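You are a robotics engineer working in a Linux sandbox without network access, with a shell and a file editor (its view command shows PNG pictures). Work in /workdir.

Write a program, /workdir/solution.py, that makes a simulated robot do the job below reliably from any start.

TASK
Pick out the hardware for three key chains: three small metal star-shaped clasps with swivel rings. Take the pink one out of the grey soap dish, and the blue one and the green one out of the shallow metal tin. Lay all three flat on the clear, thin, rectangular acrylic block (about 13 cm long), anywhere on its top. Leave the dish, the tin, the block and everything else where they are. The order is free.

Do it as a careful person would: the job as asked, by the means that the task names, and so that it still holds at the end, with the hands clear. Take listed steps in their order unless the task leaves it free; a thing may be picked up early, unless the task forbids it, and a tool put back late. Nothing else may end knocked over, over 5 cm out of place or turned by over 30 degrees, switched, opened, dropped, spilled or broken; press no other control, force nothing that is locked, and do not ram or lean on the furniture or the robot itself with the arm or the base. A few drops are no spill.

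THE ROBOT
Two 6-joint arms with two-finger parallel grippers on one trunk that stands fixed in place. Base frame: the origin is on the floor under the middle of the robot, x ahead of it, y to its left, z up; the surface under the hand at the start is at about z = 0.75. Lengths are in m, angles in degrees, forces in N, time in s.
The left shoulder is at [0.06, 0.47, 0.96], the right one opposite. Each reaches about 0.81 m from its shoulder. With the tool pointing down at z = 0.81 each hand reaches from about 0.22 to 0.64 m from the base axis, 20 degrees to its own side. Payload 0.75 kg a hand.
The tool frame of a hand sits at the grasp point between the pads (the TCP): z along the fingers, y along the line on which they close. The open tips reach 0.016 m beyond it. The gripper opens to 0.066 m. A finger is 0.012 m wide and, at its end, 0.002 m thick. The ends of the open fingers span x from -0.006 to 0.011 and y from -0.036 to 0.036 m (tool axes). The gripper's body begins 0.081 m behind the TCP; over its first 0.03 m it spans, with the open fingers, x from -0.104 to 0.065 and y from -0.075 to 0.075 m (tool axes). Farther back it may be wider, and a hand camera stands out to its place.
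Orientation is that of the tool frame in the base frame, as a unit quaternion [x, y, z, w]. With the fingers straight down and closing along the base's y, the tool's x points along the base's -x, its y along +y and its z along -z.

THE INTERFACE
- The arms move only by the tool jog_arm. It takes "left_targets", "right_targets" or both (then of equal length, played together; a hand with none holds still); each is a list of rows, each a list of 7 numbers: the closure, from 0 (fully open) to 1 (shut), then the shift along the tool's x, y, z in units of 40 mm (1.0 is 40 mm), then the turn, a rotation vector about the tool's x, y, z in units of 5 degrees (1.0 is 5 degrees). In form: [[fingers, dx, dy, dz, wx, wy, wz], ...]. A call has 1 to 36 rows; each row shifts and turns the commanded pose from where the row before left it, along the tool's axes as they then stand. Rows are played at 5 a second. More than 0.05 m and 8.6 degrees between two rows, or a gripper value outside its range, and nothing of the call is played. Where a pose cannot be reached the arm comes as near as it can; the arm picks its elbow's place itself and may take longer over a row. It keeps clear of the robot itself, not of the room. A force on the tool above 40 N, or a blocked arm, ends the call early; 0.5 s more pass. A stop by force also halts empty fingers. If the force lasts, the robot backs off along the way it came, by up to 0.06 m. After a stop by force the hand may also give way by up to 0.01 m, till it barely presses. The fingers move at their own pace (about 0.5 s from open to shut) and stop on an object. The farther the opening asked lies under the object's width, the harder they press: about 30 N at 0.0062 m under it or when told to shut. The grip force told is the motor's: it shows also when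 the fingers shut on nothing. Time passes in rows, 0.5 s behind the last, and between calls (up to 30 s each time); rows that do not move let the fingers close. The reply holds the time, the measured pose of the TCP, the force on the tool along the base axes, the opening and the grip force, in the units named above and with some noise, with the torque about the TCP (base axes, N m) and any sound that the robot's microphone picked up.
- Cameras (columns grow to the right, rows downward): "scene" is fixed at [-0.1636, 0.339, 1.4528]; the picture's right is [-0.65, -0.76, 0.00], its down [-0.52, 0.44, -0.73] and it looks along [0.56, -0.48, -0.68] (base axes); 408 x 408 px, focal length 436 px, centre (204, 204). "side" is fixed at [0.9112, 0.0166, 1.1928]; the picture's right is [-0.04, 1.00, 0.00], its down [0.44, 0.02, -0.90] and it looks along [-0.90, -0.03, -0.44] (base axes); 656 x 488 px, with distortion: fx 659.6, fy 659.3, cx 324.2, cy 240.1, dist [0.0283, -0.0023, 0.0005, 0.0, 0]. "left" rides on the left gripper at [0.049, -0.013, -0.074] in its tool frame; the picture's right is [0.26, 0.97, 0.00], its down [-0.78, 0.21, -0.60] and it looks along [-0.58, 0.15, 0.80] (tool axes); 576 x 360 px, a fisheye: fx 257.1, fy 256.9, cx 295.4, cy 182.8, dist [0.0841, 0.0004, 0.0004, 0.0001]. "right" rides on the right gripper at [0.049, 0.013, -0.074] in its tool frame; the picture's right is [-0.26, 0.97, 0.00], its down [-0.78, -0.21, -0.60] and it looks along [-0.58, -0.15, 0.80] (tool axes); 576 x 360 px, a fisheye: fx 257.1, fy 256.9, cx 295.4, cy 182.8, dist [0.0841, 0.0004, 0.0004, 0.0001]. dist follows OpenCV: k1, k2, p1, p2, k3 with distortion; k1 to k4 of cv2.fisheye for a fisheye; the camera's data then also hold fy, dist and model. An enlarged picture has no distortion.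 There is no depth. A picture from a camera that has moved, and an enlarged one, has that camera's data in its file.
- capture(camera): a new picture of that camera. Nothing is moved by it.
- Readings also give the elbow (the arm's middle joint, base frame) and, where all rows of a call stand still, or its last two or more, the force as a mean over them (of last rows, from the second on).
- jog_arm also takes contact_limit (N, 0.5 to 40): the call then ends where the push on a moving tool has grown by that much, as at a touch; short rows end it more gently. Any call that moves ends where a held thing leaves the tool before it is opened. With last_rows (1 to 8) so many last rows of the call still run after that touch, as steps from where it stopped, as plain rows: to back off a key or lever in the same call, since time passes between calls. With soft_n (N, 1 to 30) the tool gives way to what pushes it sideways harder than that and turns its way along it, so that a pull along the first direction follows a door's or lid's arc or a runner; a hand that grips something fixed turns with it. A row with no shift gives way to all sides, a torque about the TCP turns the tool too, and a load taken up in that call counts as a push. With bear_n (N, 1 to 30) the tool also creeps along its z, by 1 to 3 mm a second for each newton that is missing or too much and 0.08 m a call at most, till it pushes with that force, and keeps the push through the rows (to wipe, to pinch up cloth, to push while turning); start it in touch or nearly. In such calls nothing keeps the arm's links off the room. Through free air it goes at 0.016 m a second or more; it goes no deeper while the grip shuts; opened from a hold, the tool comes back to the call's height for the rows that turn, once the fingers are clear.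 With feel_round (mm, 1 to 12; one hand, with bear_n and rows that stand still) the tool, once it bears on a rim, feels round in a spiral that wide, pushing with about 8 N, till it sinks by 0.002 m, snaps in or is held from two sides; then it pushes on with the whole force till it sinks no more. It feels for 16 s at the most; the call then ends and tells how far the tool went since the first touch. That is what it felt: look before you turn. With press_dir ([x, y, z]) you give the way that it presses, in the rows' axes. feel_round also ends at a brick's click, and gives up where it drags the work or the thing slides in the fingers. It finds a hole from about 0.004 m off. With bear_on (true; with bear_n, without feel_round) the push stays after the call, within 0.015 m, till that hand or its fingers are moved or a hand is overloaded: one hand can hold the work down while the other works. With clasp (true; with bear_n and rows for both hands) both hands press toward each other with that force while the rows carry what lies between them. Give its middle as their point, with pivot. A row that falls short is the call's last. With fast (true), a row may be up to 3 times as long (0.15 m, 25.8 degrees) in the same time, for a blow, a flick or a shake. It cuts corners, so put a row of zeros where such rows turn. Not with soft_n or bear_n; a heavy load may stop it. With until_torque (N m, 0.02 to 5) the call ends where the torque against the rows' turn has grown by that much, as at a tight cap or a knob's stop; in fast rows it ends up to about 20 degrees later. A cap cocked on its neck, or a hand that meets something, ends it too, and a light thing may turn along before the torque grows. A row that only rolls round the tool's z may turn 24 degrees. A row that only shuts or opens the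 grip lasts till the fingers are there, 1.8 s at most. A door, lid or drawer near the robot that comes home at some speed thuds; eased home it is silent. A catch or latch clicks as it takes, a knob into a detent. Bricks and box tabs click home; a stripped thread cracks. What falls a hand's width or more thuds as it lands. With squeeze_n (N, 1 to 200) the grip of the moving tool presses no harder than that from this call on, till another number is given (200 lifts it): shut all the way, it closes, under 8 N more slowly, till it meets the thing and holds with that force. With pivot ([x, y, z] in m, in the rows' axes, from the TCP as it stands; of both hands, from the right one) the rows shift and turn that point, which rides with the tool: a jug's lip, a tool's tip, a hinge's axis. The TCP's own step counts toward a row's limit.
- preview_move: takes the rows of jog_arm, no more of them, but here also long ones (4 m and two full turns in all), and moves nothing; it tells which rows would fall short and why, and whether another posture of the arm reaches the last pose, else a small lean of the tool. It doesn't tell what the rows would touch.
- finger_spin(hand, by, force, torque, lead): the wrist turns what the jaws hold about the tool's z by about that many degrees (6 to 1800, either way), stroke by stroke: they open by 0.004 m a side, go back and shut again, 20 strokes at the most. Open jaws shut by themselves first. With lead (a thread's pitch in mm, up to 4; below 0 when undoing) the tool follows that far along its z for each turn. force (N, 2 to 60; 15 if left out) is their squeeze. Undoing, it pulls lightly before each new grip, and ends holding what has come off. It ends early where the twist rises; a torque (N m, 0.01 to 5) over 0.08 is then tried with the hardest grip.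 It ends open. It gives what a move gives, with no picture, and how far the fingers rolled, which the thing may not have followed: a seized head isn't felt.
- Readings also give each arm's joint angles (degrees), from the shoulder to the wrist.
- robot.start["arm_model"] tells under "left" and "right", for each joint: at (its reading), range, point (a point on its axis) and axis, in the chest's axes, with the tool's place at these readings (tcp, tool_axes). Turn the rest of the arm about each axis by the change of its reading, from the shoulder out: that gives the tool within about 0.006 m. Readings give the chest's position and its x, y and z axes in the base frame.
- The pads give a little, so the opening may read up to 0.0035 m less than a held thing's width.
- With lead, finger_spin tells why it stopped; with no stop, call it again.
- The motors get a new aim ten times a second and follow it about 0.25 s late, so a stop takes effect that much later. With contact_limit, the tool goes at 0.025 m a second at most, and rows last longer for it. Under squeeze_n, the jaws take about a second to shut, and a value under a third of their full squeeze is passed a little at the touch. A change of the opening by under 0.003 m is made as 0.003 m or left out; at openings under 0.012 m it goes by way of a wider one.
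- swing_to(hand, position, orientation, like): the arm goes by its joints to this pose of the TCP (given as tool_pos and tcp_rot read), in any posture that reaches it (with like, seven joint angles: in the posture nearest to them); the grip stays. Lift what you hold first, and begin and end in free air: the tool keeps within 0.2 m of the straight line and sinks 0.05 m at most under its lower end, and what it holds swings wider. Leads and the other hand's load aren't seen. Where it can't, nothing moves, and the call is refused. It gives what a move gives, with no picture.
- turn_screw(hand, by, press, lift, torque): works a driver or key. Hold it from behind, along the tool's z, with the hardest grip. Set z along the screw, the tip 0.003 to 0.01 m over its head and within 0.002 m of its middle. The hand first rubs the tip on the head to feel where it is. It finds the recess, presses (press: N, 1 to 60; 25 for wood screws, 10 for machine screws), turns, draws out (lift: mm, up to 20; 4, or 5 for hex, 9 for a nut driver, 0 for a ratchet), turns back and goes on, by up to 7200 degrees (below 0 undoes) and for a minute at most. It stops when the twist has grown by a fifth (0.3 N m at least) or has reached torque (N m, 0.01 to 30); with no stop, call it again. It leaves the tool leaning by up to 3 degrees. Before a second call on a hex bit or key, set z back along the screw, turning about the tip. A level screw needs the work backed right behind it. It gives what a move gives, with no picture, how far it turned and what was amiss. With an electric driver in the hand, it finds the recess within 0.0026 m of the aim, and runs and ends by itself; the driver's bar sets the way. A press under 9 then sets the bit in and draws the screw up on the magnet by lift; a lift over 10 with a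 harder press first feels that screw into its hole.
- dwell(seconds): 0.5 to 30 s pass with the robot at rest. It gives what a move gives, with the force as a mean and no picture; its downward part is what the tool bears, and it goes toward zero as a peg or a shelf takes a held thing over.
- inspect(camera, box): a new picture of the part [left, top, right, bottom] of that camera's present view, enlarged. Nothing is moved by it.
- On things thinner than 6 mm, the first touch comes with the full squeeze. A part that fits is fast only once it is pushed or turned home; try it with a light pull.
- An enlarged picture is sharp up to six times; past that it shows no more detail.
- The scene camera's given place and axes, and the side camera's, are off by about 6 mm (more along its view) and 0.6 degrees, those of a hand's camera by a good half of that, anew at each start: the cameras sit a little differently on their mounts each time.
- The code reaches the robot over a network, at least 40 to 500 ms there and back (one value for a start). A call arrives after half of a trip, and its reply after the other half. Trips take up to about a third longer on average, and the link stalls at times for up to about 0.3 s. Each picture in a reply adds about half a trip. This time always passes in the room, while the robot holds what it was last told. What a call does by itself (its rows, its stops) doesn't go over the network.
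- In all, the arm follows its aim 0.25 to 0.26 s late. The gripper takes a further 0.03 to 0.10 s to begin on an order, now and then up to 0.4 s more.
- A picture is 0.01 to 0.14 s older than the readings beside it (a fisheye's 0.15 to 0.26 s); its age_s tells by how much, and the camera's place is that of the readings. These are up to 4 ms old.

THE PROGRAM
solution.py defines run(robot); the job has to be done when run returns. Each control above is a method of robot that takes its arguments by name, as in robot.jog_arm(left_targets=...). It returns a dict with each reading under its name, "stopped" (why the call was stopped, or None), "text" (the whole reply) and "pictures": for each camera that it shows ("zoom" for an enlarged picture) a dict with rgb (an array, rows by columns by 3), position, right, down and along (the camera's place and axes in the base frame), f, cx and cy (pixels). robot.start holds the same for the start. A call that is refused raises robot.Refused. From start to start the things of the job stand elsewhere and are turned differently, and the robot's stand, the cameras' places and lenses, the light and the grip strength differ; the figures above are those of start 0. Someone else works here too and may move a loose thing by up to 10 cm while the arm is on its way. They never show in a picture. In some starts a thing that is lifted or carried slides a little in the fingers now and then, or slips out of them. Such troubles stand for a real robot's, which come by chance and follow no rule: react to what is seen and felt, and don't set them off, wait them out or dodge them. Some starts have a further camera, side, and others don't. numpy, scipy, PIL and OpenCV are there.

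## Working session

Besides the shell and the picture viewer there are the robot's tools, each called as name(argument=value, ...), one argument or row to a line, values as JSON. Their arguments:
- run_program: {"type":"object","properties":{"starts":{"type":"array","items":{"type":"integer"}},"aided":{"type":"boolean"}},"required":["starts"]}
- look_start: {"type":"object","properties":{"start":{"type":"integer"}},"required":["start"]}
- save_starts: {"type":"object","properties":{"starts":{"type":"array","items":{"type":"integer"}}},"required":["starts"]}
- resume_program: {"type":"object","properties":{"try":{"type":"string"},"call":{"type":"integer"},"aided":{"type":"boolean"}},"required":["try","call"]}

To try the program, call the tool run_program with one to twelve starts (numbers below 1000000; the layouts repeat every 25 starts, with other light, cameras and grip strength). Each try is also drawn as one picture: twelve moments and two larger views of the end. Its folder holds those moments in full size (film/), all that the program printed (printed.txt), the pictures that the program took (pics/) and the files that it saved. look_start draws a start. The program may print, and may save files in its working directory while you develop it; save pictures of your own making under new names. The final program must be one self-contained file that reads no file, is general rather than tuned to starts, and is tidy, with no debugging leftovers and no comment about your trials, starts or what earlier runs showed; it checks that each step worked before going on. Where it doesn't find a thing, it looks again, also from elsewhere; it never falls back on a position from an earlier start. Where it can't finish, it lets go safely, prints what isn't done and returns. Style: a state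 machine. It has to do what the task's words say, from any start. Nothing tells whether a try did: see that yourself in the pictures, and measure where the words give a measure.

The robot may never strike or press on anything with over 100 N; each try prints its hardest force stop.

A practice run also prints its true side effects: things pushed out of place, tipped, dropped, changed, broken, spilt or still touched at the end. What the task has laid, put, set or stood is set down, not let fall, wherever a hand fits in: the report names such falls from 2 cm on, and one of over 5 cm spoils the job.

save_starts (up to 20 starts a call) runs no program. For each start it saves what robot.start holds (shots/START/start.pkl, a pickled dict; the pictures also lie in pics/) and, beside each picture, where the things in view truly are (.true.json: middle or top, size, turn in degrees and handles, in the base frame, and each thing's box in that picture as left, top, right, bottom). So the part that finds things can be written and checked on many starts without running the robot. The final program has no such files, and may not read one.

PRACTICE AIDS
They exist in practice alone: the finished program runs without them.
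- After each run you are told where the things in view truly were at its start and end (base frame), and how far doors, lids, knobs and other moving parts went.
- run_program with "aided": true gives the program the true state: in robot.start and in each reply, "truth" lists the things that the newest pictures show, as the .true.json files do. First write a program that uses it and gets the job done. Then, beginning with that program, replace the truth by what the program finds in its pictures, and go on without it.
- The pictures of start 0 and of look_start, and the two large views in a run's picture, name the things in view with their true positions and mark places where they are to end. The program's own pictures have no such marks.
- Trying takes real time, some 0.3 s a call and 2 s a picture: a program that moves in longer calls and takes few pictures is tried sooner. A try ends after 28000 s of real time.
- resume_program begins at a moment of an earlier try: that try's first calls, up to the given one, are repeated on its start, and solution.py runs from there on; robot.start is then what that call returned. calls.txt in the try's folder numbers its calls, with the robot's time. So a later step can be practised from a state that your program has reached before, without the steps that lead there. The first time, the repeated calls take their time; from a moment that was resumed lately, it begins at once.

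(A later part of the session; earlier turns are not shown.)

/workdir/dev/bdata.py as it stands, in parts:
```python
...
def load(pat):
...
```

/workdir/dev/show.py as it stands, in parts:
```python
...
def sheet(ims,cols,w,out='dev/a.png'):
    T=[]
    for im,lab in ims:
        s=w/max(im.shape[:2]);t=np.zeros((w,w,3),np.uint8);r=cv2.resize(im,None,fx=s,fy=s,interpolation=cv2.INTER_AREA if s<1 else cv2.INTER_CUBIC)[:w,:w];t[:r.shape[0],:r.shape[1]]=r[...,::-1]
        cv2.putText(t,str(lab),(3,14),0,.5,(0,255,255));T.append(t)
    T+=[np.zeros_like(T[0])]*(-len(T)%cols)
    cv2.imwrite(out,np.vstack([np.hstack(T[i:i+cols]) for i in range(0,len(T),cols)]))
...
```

```bash
cd /workdir; cat > dev/grips.py <<'E'
import pickle,sys,glob,numpy as np
sys.path.insert(0,'dev');from show import sheet
ims=[]
for run in sorted(glob.glob(sys.argv[1])):
    L=pickle.load(open(run+'/log.pkl','rb'))
    for i,(n,kw,r) in enumerate(L):
        if 'squeeze_n' in kw:
            h='left' if 'left_targets' in kw else 'right'
            a=max(k for k in range(i) if L[k][0]=='inspect');b=min(k for k in range(i,len(L)) if L[k][0]=='inspect')
            a0=max(k for k in range(a) if L[k][0]=='inspect')
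            P=np.array([L[k][2][h+'_tool_pos'] for k in range(a0-1,i+1) if L[k][0]=='jog_arm'])*1000
            print(run[5:],i,h[0],r[h+'_width'],' '.join('%.1f,%.1f,%.1f'%tuple(p) for p in P-P[0]))
            if len(sys.argv)>2 and f'{run[5:]}:{i}' in sys.argv[2:]:
                for k in(a0,a,b):
                    im=L[k][2]['pictures']['zoom']['rgb'];ims.append(((255*(im[200:520,128:448]/255)**.7).astype(np.uint8),f'{run[5:]} {k}'))
if ims: sheet(ims,6,265)
E
python3 dev/grips.py 'runs/009*'
```

```text
009_start2 62 l 0.0254 0.0,0.0,0.0 1.5,-0.6,-4.2 0.9,0.7,-8.0 0.8,0.9,-9.8 2.4,-0.5,-12.6 1.5,0.4,-12.2 1.6,0.3,-12.3 2.0,-0.1,-12.3
009_start2 122 l 0.0195 0.0,0.0,0.0 -2.0,1.5,-5.5 0.9,0.8,-10.1 2.4,-1.0,-11.6 2.5,-0.7,-13.2 0.6,0.4,-13.2 0.6,0.4,-13.2 -0.1,-0.6,-13.2
009_start2 197 r 0.0182 0.0,0.0,0.0 -1.7,-0.9,-5.5 1.5,2.5,-8.5 0.5,0.9,-11.4 -1.5,-1.4,-15.0 -1.1,-1.4,-15.1 -0.6,-1.0,-15.1 -0.5,-0.9,-15.2 -0.3,0.6,-15.3
009_start28 97 l 0.0254 0.0,0.0,0.0 -0.7,-0.4,-4.7 0.3,-1.2,-9.3 0.4,-0.2,-12.7 -0.4,1.0,-14.4 0.2,0.8,-14.4 0.7,0.5,-14.4 1.4,0.1,-14.4 1.8,-0.5,-14.5
009_start28 156 l 0.0192 0.0,0.0,0.0 1.2,-1.1,-3.5 1.5,-0.6,-5.9 0.4,1.1,-8.0 -1.1,1.5,-10.7 -1.0,1.4,-10.7 -0.9,1.4,-10.8 -0.4,0.8,-10.8 0.2,0.6,-11.0
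009_start28 230 r 0.0293 0.0,0.0,0.0 0.1,-0.2,-4.9 -0.8,-0.8,-9.8 -1.8,-0.8,-12.8 -2.5,-1.6,-15.5 -0.9,-1.0,-15.9 -0.7,-0.8,-16.0 -0.6,-0.8,-16.0 0.9,-0.5,-15.8
009_start36 48 l 0.0262 0.0,0.0,0.0 -0.5,0.4,-4.6 -0.7,0.4,-9.0 0.5,-0.7,-11.1 1.0,1.1,-13.1 1.0,0.9,-13.2 1.0,0.9,-13.3 1.1,0.8,-13.3 1.5,0.2,-13.3
009_start36 107 l 0.0195 0.0,0.0,0.0 0.5,0.3,-5.2 0.2,0.6,-9.5 0.6,2.1,-14.5 1.9,-0.6,-14.8 2.0,-0.6,-14.8 2.0,-0.7,-14.8 2.0,-0.7,-14.8 2.4,-1.4,-14.7
009_start36 214 r 0.0255 0.0,0.0,0.0 0.1,2.3,-3.1 0.6,1.8,-7.5 0.8,-0.7,-10.3 0.5,-1.5,-13.5 0.5,-1.4,-13.6 0.6,-1.3,-13.7 0.7,-1.3,-13.8 0.8,-0.8,-13.2
009_start5 53 l 0.0176 0.0,0.0,0.0 -0.6,0.2,-5.6 1.9,-0.7,-8.6 1.2,0.2,-11.5 1.1,0.3,-12.5 0.6,0.6,-14.0 1.3,-0.2,-14.1 1.3,-0.3,-14.1 0.9,-0.6,-14.1
009_start5 114 l 0.0194 0.0,0.0,0.0 -1.4,0.5,-4.9 -0.7,-1.1,-10.4 -0.9,-0.6,-12.3 -0.7,0.2,-13.0 -0.3,-0.2,-13.2 -0.8,0.1,-13.8 -0.6,0.1,-13.9
009_start5 189 r 0.0266 0.0,0.0,0.0 -1.7,-1.7,-6.5 -1.5,-1.1,-12.8 0.4,1.6,-13.9 0.2,1.8,-14.9 0.3,1.9,-14.9 0.4,1.9,-15.0 0.6,1.9,-15.0 2.7,1.2,-15.2
009_start8 59 l 0.0253 0.0,0.0,0.0 -0.6,0.8,-4.2 -3.5,2.1,-11.7 -1.8,0.9,-14.6 0.6,-0.7,-14.4 1.1,-1.1,-14.7 1.1,-1.2,-14.7 1.2,-1.2,-14.8 1.2,-1.2,-14.8 1.2,-1.2,-14.8
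009_start8 124 l 0.0195 0.0,0.0,0.0 -1.2,-0.7,-4.4 -0.5,0.1,-9.0 -1.1,1.1,-12.6 0.9,-0.9,-12.6 1.4,-1.2,-12.6 1.4,-1.3,-12.6 1.8,-1.5,-12.9
009_start8 203 r 0.0262 0.0,0.0,0.0 1.0,-0.6,-4.1 1.4,0.3,-7.0 -0.4,1.0,-10.2 -0.3,-0.4,-11.3 1.9,0.0,-12.7 2.0,-0.1,-12.9 1.9,-0.1,-13.0 2.1,-0.5,-12.8
```

```bash
cd /workdir && ls -la . src dev && cat src/a_head.py
```

```text
.:
total 72
drwxr-xr-x  8 agent agent  4096 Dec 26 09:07 .
drwxr-xr-x 22 root  root   4096 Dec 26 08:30 ..
drwxr-xr-x  2 agent agent  4096 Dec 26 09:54 dev
drwxr-xr-x  2 agent agent  4096 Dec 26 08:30 pics
drwxr-xr-x 19 agent agent  4096 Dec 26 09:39 runs
drwxr-xr-x 14 agent agent  4096 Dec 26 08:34 shots
-rw-r--r--  1 agent agent 39303 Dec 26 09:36 solution.py
drwxr-xr-x  2 agent agent  4096 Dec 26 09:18 src
drwxr-xr-x  3 agent agent  4096 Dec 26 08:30 start0

dev:
total 49304
drwxr-xr-x 2 agent agent     4096 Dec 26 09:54 .
drwxr-xr-x 8 agent agent     4096 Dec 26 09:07 ..
-rw-r--r-- 1 agent agent  3279249 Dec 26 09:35 a.png
-rw-r--r-- 1 agent agent     1053 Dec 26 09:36 aid1.py
-rw-r--r-- 1 agent agent  2974416 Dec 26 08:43 b.png
-rw-r--r-- 1 agent agent     4318 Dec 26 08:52 ba.py
-rw-r--r-- 1 agent agent     1055 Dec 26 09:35 bdata.py
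-rw-r--r-- 1 agent agent     2306 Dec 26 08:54 cam.py
-rw-r--r-- 1 agent agent      823 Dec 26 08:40 exp2.py
-rw-r--r-- 1 agent agent     1149 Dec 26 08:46 exp3.py
-rw-r--r-- 1 agent agent      943 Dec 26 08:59 exp4.py
-rw-r--r-- 1 agent agent     3505 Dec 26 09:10 exp5.py
-rw-r--r-- 1 agent agent     2065 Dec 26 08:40 explib.py
-rw-r--r-- 1 agent agent     1505 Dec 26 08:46 fing.py
-rw-r--r-- 1 agent agent     3269 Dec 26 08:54 fing2.py
-rw-r--r-- 1 agent agent      952 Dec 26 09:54 grips.py
-rw-r--r-- 1 agent agent  3443574 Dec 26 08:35 m_left.png
-rw-r--r-- 1 agent agent  3381906 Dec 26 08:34 m_right.png
-rw-r--r-- 1 agent agent  2968127 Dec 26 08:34 m_scene.png
-rw-r--r-- 1 agent agent      681 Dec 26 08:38 mont.py
-rw-r--r-- 1 agent agent     2889 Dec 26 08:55 mv.py
-rw-r--r-- 1 agent agent     1712 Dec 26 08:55 mv2.py
-rw-r--r-- 1 agent agent   267484 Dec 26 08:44 obs.pkl
-rw-r--r-- 1 agent agent      697 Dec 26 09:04 plot.py
-rw-r--r-- 1 agent agent 33698748 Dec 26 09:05 rect.pkl
-rw-r--r-- 1 agent agent   312964 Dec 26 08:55 sets.pkl
-rw-r--r-- 1 agent agent     2338 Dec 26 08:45 shapefit.py
-rw-r--r-- 1 agent agent      812 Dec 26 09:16 show.py
-rw-r--r-- 1 agent agent      689 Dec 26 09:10 spy.py
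-rw-r--r-- 1 agent agent     4621 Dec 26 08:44 star.py
-rw-r--r-- 1 agent agent      697 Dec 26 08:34 summ.py
-rw-r--r-- 1 agent agent      693 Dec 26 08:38 t1.py
-rw-r--r-- 1 agent agent      891 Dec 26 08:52 t2.py
-rw-r--r-- 1 agent agent      437 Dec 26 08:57 t3.py
-rw-r--r-- 1 agent agent      868 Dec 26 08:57 t4.py
-rw-r--r-- 1 agent agent     1137 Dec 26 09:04 t5.py
-rw-r--r-- 1 agent agent     1546 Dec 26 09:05 t6.py
-rw-r--r-- 1 agent agent     1142 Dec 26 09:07 t7.py
-rw-r--r-- 1 agent agent      470 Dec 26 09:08 t8.py
-rw-r--r-- 1 agent agent     1022 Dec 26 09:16 t9.py
-rw-r--r-- 1 agent agent     1009 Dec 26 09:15 trace.py

src:
total 52
drwxr-xr-x 2 agent agent  4096 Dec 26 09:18 .
drwxr-xr-x 8 agent agent  4096 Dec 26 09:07 ..
-rw-r--r-- 1 agent agent  7204 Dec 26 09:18 a_head.py
-rw-r--r-- 1 agent agent  5362 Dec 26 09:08 b_clasp.py
-rw-r--r-- 1 agent agent  9024 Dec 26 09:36 d_arm.py
-rw-r--r-- 1 agent agent 15971 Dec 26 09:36 e_job.py
"""Lay the pink, blue and green star clasps flat on the clear acrylic block.

The arms are soft and their readings are off by some millimetres and degrees, so each
fine move is steered by the hand's own camera, which is calibrated on the fingertips.
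Lengths are in metres and angles in radians unless a name or a comment says otherwise.
"""
from dataclasses import dataclass

import cv2
import numpy as np
from scipy.ndimage import map_coordinates
from scipy.optimize import least_squares
from scipy.spatial.transform import Rotation

MM = 0.001
DEG = np.pi / 180
UP = np.array([0.0, 0.0, 1.0])

TABLE_Z = 0.75
BLOCK_HALF = np.array([62.0, 24.5]) * MM
BLOCK_HEIGHT = 9 * MM
WIRE_RADIUS = 1.3 * MM

FULL_OPENING = 0.066
FINGER_END = np.array([3.2, 0.0, 16.0]) * MM     # midway between the fingers' ends, tool frame
FINGER_HALF_WIDTH = 4.8 * MM
FINGERS_DOWN = Rotation.from_quat([0, 1, 0, 0])

ORDER = ("green", "blue", "pink")
MAX_TRIES = 7                   # for each clasp
GOOD_LIKENESS = 0.62
TRAVEL_Z = TABLE_Z + 0.22       # the fingers' ends pass over everything at this height
GRIP_GAP = 5.5 * MM             # beside the star before closing, on each side
RELEASE_GAP = 3.5 * MM
SQUEEZE = 12                    # N
MIDDLE_HALF = 19 * MM           # the part of the block kept for the small clasp

# Spots on the table to look at, each with a turn of the hand; those near the robot come first.
LOOKOUTS = [(np.array([x, y]), yaw * DEG)
            for x, yaw in ((0.32, 0), (0.45, 0), (0.3, 180)) for y in (0.18, -0.18, 0.0, 0.36, -0.36)]


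# ---------------------------------------------------------------- geometry

def wrap(angle):
    return (angle + np.pi) % (2 * np.pi) - np.pi


def heading(angle):
    return np.array([np.cos(angle), np.sin(angle), 0.0])


def bearing(vector):
    return np.arctan2(vector[1], vector[0])


def turned(yaw):
    return Rotation.from_rotvec(yaw * UP)


def tool_yaw(rotation):
    """The turn of a downward tool about the vertical."""
    x, y, z, w = (rotation * FINGERS_DOWN.inv()).as_quat()
    return wrap(2 * np.arctan2(z, w))


def flat(points):
    """Points of the xy plane as points in space."""
    return np.insert(np.asarray(points, float), 2, 0.0, axis=-1)


def sample(image, pixels):
    return map_coordinates(image, [pixels[..., 1], pixels[..., 0]], order=1, mode="nearest")


def blur(image, sigma):
    return cv2.GaussianBlur(image.astype(np.float32), (0, 0), sigma)


@dataclass
class Pose:
    """A frame in space; for a clasp or the block, z is the normal of its flat side."""
    rot: Rotation
    pos: np.ndarray

    def __mul__(self, other):
        return Pose(self.rot * other.rot, self.apply(other.pos))

    def apply(self, points):
        return np.asarray(points) @ self.rot.as_matrix().T + self.pos

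    def inv(self):
        return Pose(self.rot.inv(), -self.rot.inv().apply(self.pos))

    @property
    def yaw(self):
        return bearing(self.rot.apply([1, 0, 0]))

    @property
    def face_down(self):
        return self.rot.apply(UP)[2] < 0


def lying(pos, yaw, face_down=False):
    return Pose(turned(yaw) * Rotation.from_rotvec([np.pi * face_down, 0, 0]), np.array(pos, float))


def camera_pose(picture):
    axes = np.array([picture["right"], picture["down"], picture["along"]], float)
    return Pose(Rotation.from_matrix(axes.T), np.array(picture["position"], float))


class View:
    """A picture and the pose of its camera."""

    def __init__(self, picture, camera):
        self.picture, self.camera, self.rgb = picture, camera, picture["rgb"]
        self.size = np.array(self.rgb.shape[1::-1])

    def project(self, points):
        local = (np.asarray(points) - self.camera.pos) @ self.camera.rot.as_matrix()
        side, depth = local[..., :2], local[..., 2:]
        if self.picture.get("model") == "fisheye":
            radius = np.linalg.norm(side, axis=-1, keepdims=True) + 1e-12
            angle = np.arctan2(radius, depth)
            side = side / radius * angle * np.polyval([*self.picture["dist"][::-1], 1], angle ** 2)
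        else:
            side = side / np.maximum(depth, 1e-6)
        focal = [self.picture["f"], self.picture.get("fy", self.picture["f"])]
        return side * focal + [self.picture["cx"], self.picture["cy"]]

    def shows(self, pixels):
        return np.all((pixels >= 0) & (pixels <= self.size - 1), axis=-1)

    def pixels_per_metre(self, point):
        return self.picture["f"] / np.linalg.norm(point - self.camera.pos)

    def plan_pixels(self, plane, half, step):
        """Pixels of a square grid about a plane's origin; columns follow its x, rows its y."""
        ticks = np.arange(-round(half / step), round(half / step) + 1) * step
        return self.project(plane.apply(flat(np.stack(np.meshgrid(ticks, ticks), -1)))).astype(np.float32)


def onto_plane(view, pose, height):
    """A flat thing's pose, moved along its line of sight to a known height."""
    ray = pose.pos - view.camera.pos
    return lying(view.camera.pos + ray * (height - view.camera.pos[2]) / ray[2], pose.yaw, pose.face_down)


# ---------------------------------------------------------------- fingertips

def finger_edges(opening):
    """Points on the fingers' outline as the hand camera sees it, with its direction and side."""
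    points, directions, sides = [], [], []
    for side in (-1, 1):
        middle = FINGER_END + [0, side * (opening / 2 - 0.2 * MM), 0]
        near, far = middle + [FINGER_HALF_WIDTH, 0, 0], middle - [FINGER_HALF_WIDTH, 0, 0]
        outer = near + [0, side * 2.5 * MM, 0]
        for a, b in ((far + np.array([-4.3, side * 1.2, -12]) * MM, far), (far, near),
                     (outer, outer + np.array([2.4, side * 5.1, -12]) * MM)):
            for share in np.linspace(0.12, 0.88, 8):
                points.append(a + (b - a) * share)
                directions.append(b - a)
                sides.append(side)
    return np.array(points), np.array(directions), np.array(sides)


def fit_fingers(view, opening):
    """How far the fingers seem shifted in a view given in the tool frame, and how well they stand out."""
    light = np.log(blur(view.rgb.mean(2), 0.7) + 20)
    points, directions, sides = finger_edges(opening)
    along = view.project(points + 1e-3 * directions) - view.project(points)
    outward = along[:, ::-1] * [1, -1] * (sides / np.linalg.norm(along, axis=1))[:, None]
    shifts = np.mgrid[-9:9.1:0.5, -9:9.1:0.5, -9:9.1:1.5].reshape(3, -1).T * MM

    def contrast(pixels):
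        return sample(light, pixels + 3 * outward) - sample(light, pixels - 3 * outward)

    shift = shifts[np.clip(contrast(view.project(points + shifts[:, None])), -0.8, 0.8).mean(1).argmax()]
    for reach in (6, 4, 3):
        pixels, steps = view.project(points + shift), np.arange(-reach, reach, 0.25)
        profiles = sample(light, pixels[:, None] + outward[:, None] * steps[:, None])
        edges = pixels + outward * steps[np.gradient(profiles, axis=1).argmax(1), None]
        shift = least_squares(lambda s: ((view.project(points + s) - edges) * outward).sum(1),
                              shift, loss="cauchy", x_scale=MM).x
    return shift, np.percentile(contrast(view.project(points + shift)), 15)
```

```bash
cd /workdir && cat src/b_clasp.py src/d_arm.py
```

```text
# ---------------------------------------------------------------- clasps

class Shape:
    """The outline of a clasp (given in mm), with the star's middle at the origin and the ring toward +x.

    It is gripped between one tip of the star and the notch opposite, clear of gate and ring.
    """
    STEP = 0.25 * MM
    HALF = 35 * MM

    def __init__(self, frame, gate, barrel, ring, grip_at, grip_degrees, grip_width):
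        circle = [ring + 5.6 * heading(a)[:2] for a in np.linspace(0, 2 * np.pi, 25)]
        ticks = np.arange(-140, 141) * self.STEP
        grid = np.stack(np.meshgrid(ticks, ticks), -1)
        gap = np.full(grid.shape[:2], np.inf)
        for line, radius in ((frame, 1.25), (gate, 1.0), (barrel, 2.1), (circle, 0.95)):
            line = np.array(line, float) * MM
            for a, b in zip(line, line[1:]):
                share = np.clip((grid - a) @ (b - a) / ((b - a) @ (b - a)), 0, 1)
                gap = np.minimum(gap, np.linalg.norm(grid - a - share[..., None] * (b - a), axis=-1) - radius * MM)
        self.mask = np.clip(0.5 - gap / self.STEP, 0, 1).astype(np.float32)
        near = (gap < 2 * MM)[::2, ::2]
        self.points = flat(grid[::2, ::2][near])
        self.cover = blur(self.mask, 2.4)[::2, ::2][near]
        self.hull = flat(cv2.convexHull(grid[gap < 0].astype(np.float32))[:, 0])
        self.grip = lying(flat(grip_at) * MM, grip_degrees * DEG)
        self.grip_width = grip_width * MM


def star_corner(index):
    return (6.8 if index % 2 else 13.1) * heading(36 * DEG * index)[:2]


LARGE = Shape(frame=[star_corner(i) for i in range(-1, 8)] + [star_corner(i) for i in range(6, -1, -1)] + [(20, 0)],
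              gate=[star_corner(i) for i in (7, 8, 9)], barrel=[(20.5, 0), (23, 0)], ring=(25.1, 0),
              grip_at=(-1.5, -1.1), grip_degrees=36, grip_width=24.9)
SMALL = Shape(frame=[(-3.3, 7.7), (-3.9, 2.4), (-10.8, 0.4), (-3.9, -2.6), (-3.6, -10.2), (1.6, -4.8),
                     (8.8, -6.8), (5.5, -1.0), (9.2, 5.8)],
              gate=[(9.2, 6.0), (2.5, 5.9), (-2.5, 7.7)], barrel=[(9, -0.6), (12.8, 0)], ring=(15.5, 0.4),
              grip_at=(0, 0), grip_degrees=105, grip_width=19.0)
SHAPES = {"pink": LARGE, "blue": SMALL, "green": LARGE}


def tint(rgb, colour):
    """How much more of a colour each pixel has than the picture's bright background."""
    light = blur(rgb, 0.8) + 1
    level = light.mean(2)
    white = np.median((light / level[..., None])[level >= np.median(level)], axis=0)
    red, green, blue = np.moveaxis(light / white / 160, 2, 0)
    if colour == "pink":
        return np.minimum(red - green, 2.5 * (blue - green) + 0.1)
    if colour == "green":
        return np.minimum(green - red, 1.3 * (green - blue))
    return np.minimum(blue - red, 4 * (blue - green) + 0.05)


def fit_clasp(view, colouring, shape, guess, tilt_play=2 * DEG):
    """Refine a clasp's pose on a tint picture. Gives the pose and the likeness, 1 at best."""
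    ray = guess.pos - view.camera.pos
    ray /= np.linalg.norm(ray)
    scale = view.pixels_per_metre(guess.pos)

    def pose(x):
        return Pose(Rotation.from_rotvec(x[3:6]) * guess.rot, guess.pos + x[:3])

    x = np.array([0, 0, 0, 0, 0, 0, 1.0, 0])
    for softness in (1.0 * MM, 0.5 * MM):
        values = sample(colouring, view.project(pose(x).apply(shape.points)))
        level = max(np.percentile(values[shape.cover > 0.8], 70), 0.1)
        wire = blur(np.clip((colouring / level - 0.25) / 0.5, 0, 1), softness * scale)

        def misfit(x):
            seen = sample(wire, view.project(pose(x).apply(shape.points)))
            return np.r_[seen - x[6] * shape.cover - x[7], x[3:5] / tilt_play, x[:3] @ ray / 0.02]

        x = least_squares(misfit, x, x_scale=[MM] * 3 + [0.05] * 5, max_nfev=20, ftol=1e-4).x
    seen = sample(wire, view.project(pose(x).apply(shape.points)))
    return pose(x), np.corrcoef(seen, shape.cover)[0, 1] if seen.std() > 0.05 else 0.0


def find_clasp(view, colour, near, reach):
    """The best match for a clasp lying within reach of a point, either side up, and its likeness."""
    shape, colouring, step = SHAPES[colour], tint(view.rgb, colour), 0.75 * MM
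    pixels = view.plan_pixels(lying(near, 0), reach + Shape.HALF, step)
    plan = cv2.remap(np.clip(colouring / 0.3, 0, 1), pixels, None, cv2.INTER_LINEAR)
    plan = blur(plan, 1) - blur(plan, 4)
    mask, side = blur(shape.mask, 3), 2 * round(Shape.HALF / step) + 1
    matches = []
    for face_down in (False, True):
        for yaw in np.arange(0, 360, 8) * DEG:
            warp = lying(near, yaw, face_down).rot.as_matrix()[:2, :2] * Shape.STEP / step
            template = cv2.warpAffine(mask, np.c_[warp, side // 2 - warp.sum(1) * (len(mask) // 2)], (side, side))
            _, score, _, spot = cv2.minMaxLoc(cv2.matchTemplate(plan, template, cv2.TM_CCORR))
            matches.append((score, lying(near + flat(np.array(spot) + side // 2 - len(plan) // 2) * step, yaw, face_down)))
    tried = []
    for _, guess in sorted(matches, key=lambda match: -match[0]):
        if len(tried) < 4 and all(np.linalg.norm(guess.pos - other.pos) > 5 * MM
                                  or (guess.rot * other.rot.inv()).magnitude() > 20 * DEG for other in tried):
            tried.append(guess)
    return max((fit_clasp(view, colouring, shape, guess) for guess in tried), key=lambda fit: fit[1])


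# ---------------------------------------------------------------- arms

class Trouble(Exception):
    """A step did not work; the state machine backs off and tries again."""


class Arm:
    """One arm with its hand camera. Targets are poses of the fingers' ends in the room."""
    ENDS = Pose(Rotation.identity(), FINGER_END)
    WRIST_REACH = 0.578         # from the shoulder, with some bend left in the elbow
    HAND_LENGTH = 0.216         # from the wrist to the fingers' ends

    def __init__(self, robot, side):
        self.robot, self.side, start = robot, side, robot.start
        self.shoulder = np.add(start["chest position"], start["arm_model"][side]["point"][1])
        self.outward = np.sign(self.shoulder[1])
        self.lens = start["pictures"][side]
        self.take_readings(start)
        self.aim = self.reading
        self.mount = self.reading.inv() * camera_pose(self.lens)
        self.finger_shift, self.finger_contrast = np.zeros(3), 0.0
        self.skew = Rotation.identity()     # turns the orientation as read into the true one
        self.skew_known = False
        self.opening = FULL_OPENING

    def take_readings(self, reply):
        self.reading = Pose(Rotation.from_quat(reply[self.side + "_tcp_rot"]),
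                            np.array(reply[self.side + "_tool_pos"], float))
        self.width = reply[self.side + "_width"]

    @property
    def tool(self):
        return Pose(self.skew * self.reading.rot, self.reading.pos)

    @property
    def ends(self):
        return self.tool * self.ENDS

    @property
    def camera(self):
        return self.tool * Pose(self.mount.rot, self.mount.pos - self.finger_shift)

    def wrist_angle(self, yaw, pos):
        return wrap(yaw - bearing(pos - self.shoulder))

    def wrist_allows(self, yaw, pos):
        return abs(self.wrist_angle(yaw - self.skew.as_rotvec()[2], pos)) < (160 if self.skew_known else 150) * DEG

    def lean_needed(self, pos):
        """How far the hand must lean for the wrist to stay in reach of the shoulder."""
        back = self.shoulder - pos
        span = np.linalg.norm(back)
        cosine = (span ** 2 + self.HAND_LENGTH ** 2 - self.WRIST_REACH ** 2) / (2 * span * self.HAND_LENGTH)
        return max(np.arccos(back[2] / span) - np.arccos(np.clip(cosine, -1, 1)), 0.0)

    def hinge(self, pos):
        return heading(bearing(pos - self.shoulder) - np.pi / 2)

    def target(self, pos, yaw):
        """Fingers down at a place, leaning outward only as far as the reach asks."""
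        lean = Rotation.from_rotvec(self.lean_needed(pos) * self.hinge(pos))
        return Pose(lean * turned(yaw) * FINGERS_DOWN, np.array(pos, float))

    def drive(self, goal, hold=0, **options):
        """Take the commanded TCP pose to a goal, turning the way that the wrist allows."""
        begin = self.aim
        spin = (self.wrist_angle(tool_yaw(goal.rot), goal.pos) - self.wrist_angle(tool_yaw(begin.rot), begin.pos)
                + wrap(bearing(goal.pos - self.shoulder) - bearing(begin.pos - self.shoulder)))
        tip = (turned(-spin) * goal.rot * begin.rot.inv()).as_rotvec()
        count = int(max(np.linalg.norm(goal.pos - begin.pos) / 0.025, (abs(spin) + np.linalg.norm(tip)) / (8 * DEG))) + 1
        poses = [Pose(turned(share * spin) * Rotation.from_rotvec(share * tip) * begin.rot,
                      begin.pos + share * (goal.pos - begin.pos)) for share in np.linspace(0, 1, count + 1)]
        poses += [goal] * hold
        steps = [a.inv() * b for a, b in zip(poses, poses[1:])]
        rows = [np.r_[1 - self.opening / FULL_OPENING, step.pos / 0.04, step.rot.as_rotvec() / (5 * DEG)].tolist()
                for step in steps]
        for first in range(0, len(rows), 36):
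            reply = self.robot.jog_arm(**{self.side + "_targets": rows[first:first + 36]}, **options)
            self.take_readings(reply)
            if reply["stopped"] or "out of reach" in reply["text"] or "would meet" in reply["text"]:
                self.aim = self.reading
                raise Trouble(f"the {self.side} arm was stopped: {reply['stopped'] or 'it cannot get there'}")
        self.aim = goal

    def move(self, target, hold=0):
        """Command a pose; the soft arm comes to rest within about a centimetre of it."""
        tool = target * self.ENDS.inv()
        self.drive(Pose(self.skew.inv() * tool.rot, tool.pos), hold)

    def nudge(self, target, hold=0):
        """Add what is missing between the present pose and a target to the command."""
        tool = target * self.ENDS.inv()
        turn = self.skew.inv() * tool.rot * self.reading.rot.inv()
        self.drive(Pose(turn * self.aim.rot, self.aim.pos + tool.pos - self.reading.pos), hold)

    def settle(self, target, tolerance):
        """Work through the joints' friction until the hand is at a target; the height may be a little off."""
        for _ in range(8):
            miss = self.ends.pos - target.pos
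            level = abs(miss[2]) < 3.5 * MM
            if (level and np.linalg.norm(miss[:2]) < tolerance
                    and (self.ends.rot * target.rot.inv()).magnitude() < 0.8 * DEG):
                break
            self.nudge(Pose(target.rot, target.pos + level * miss[2] * UP))
        self.drive(self.aim, hold=1)

    def swing(self, angle):
        """Raise the hand by the shoulder joint alone, which does not drag the fingers along a surface."""
        turn = Rotation.from_rotvec(angle * self.hinge(self.aim.pos))
        self.drive(Pose(turn, self.shoulder - turn.apply(self.shoulder)) * self.aim)

    def touch_down(self, target, beyond):
        """Sink to a target, and so far beyond it at most. Tells whether the hand came to rest on something."""
        free_lag, stalled = -np.inf, False
        for _ in range(30):
            height = self.ends.pos[2]
            if height < target.pos[2] - beyond:
                break
            step = np.clip((height - target.pos[2]) / 2, 1.5 * MM, 5 * MM)
            if stalled:
                self.swing(-step / np.linalg.norm((self.aim.pos - self.shoulder)[:2]))
            else:
                self.nudge(Pose(target.rot, np.r_[target.pos[:2], height - step]))
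            lag = self.reading.pos[2] - self.aim.pos[2]
            if height - self.ends.pos[2] > 0.55 * step:
                free_lag, stalled = max(lag, free_lag), False
            elif free_lag > -np.inf:
                if stalled and lag > free_lag + 2 * MM:
                    return True
                stalled = True
        return False

    def lift_off(self):
        self.swing(3.5 * DEG)

    def grip(self, opening, **options):
        self.opening = opening
        self.drive(self.aim, hold=6, **options)

    def enlarge(self, box):
        picture = self.robot.inspect(camera=self.side, box=[int(edge) for edge in box])["pictures"]["zoom"]
        self.reading = camera_pose(picture) * self.mount.inv()
        return picture

    def look(self, point, reach):
        """An enlarged view of the level square that reaches so far about a point."""
        wide = View(self.lens, self.camera)
        pixels = wide.plan_pixels(lying(point, tool_yaw(self.tool.rot)), reach, reach / 4).reshape(-1, 2)
        low, high = np.maximum(pixels.min(0), [60, 0]), np.minimum(pixels.max(0), wide.size - [60, 0])
        if np.any(high - low < 20):
            raise Trouble("the place to look at is out of view")
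        return View(self.enlarge([*low, *high]), self.camera)

    def calibrate_fingers(self):
        """Find where the camera truly sits relative to the open fingers."""
        wide = View(self.lens, self.mount)
        pixels = wide.project(finger_edges(self.width)[0])
        picture = self.enlarge([*(pixels.min(0) - 30), *(pixels.max(0) + 30)])
        shift, contrast = fit_fingers(View(picture, self.mount), self.width)
        if contrast > self.finger_contrast:
            self.finger_shift, self.finger_contrast = shift, contrast

    def calibrate_skew(self, sightings):
        """Find the error of the orientation readings from sightings of one still point.

        Each sighting holds the tool's reading and the point in the camera's frame. The arm's
        small shifts are read well, so only the right skew makes them all agree.
        """
        camera = Pose(self.mount.rot, self.mount.pos - self.finger_shift)
        before = self.skew

        def places(x):
            skew = Rotation.from_rotvec(x[:3]) * before
            return np.array([(Pose(skew * tool.rot, tool.pos) * camera).apply(x[3] * point) for tool, point in sightings])

        def misfit(x):
            spread = places(x) - places(x).mean(0)
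            return np.r_[spread.ravel() / (0.7 * MM), x[:3] / (6 * DEG), (x[3] - 1) / 0.01]

        fit = least_squares(misfit, [0, 0, 0, 1], x_scale=0.01)
        if np.abs(fit.fun[:-4]).max() > 5:
            raise Trouble("the clasp did not keep still")
        self.skew, self.skew_known = Rotation.from_rotvec(fit.x[:3]) * before, True
        return places(fit.x)[-1]
```

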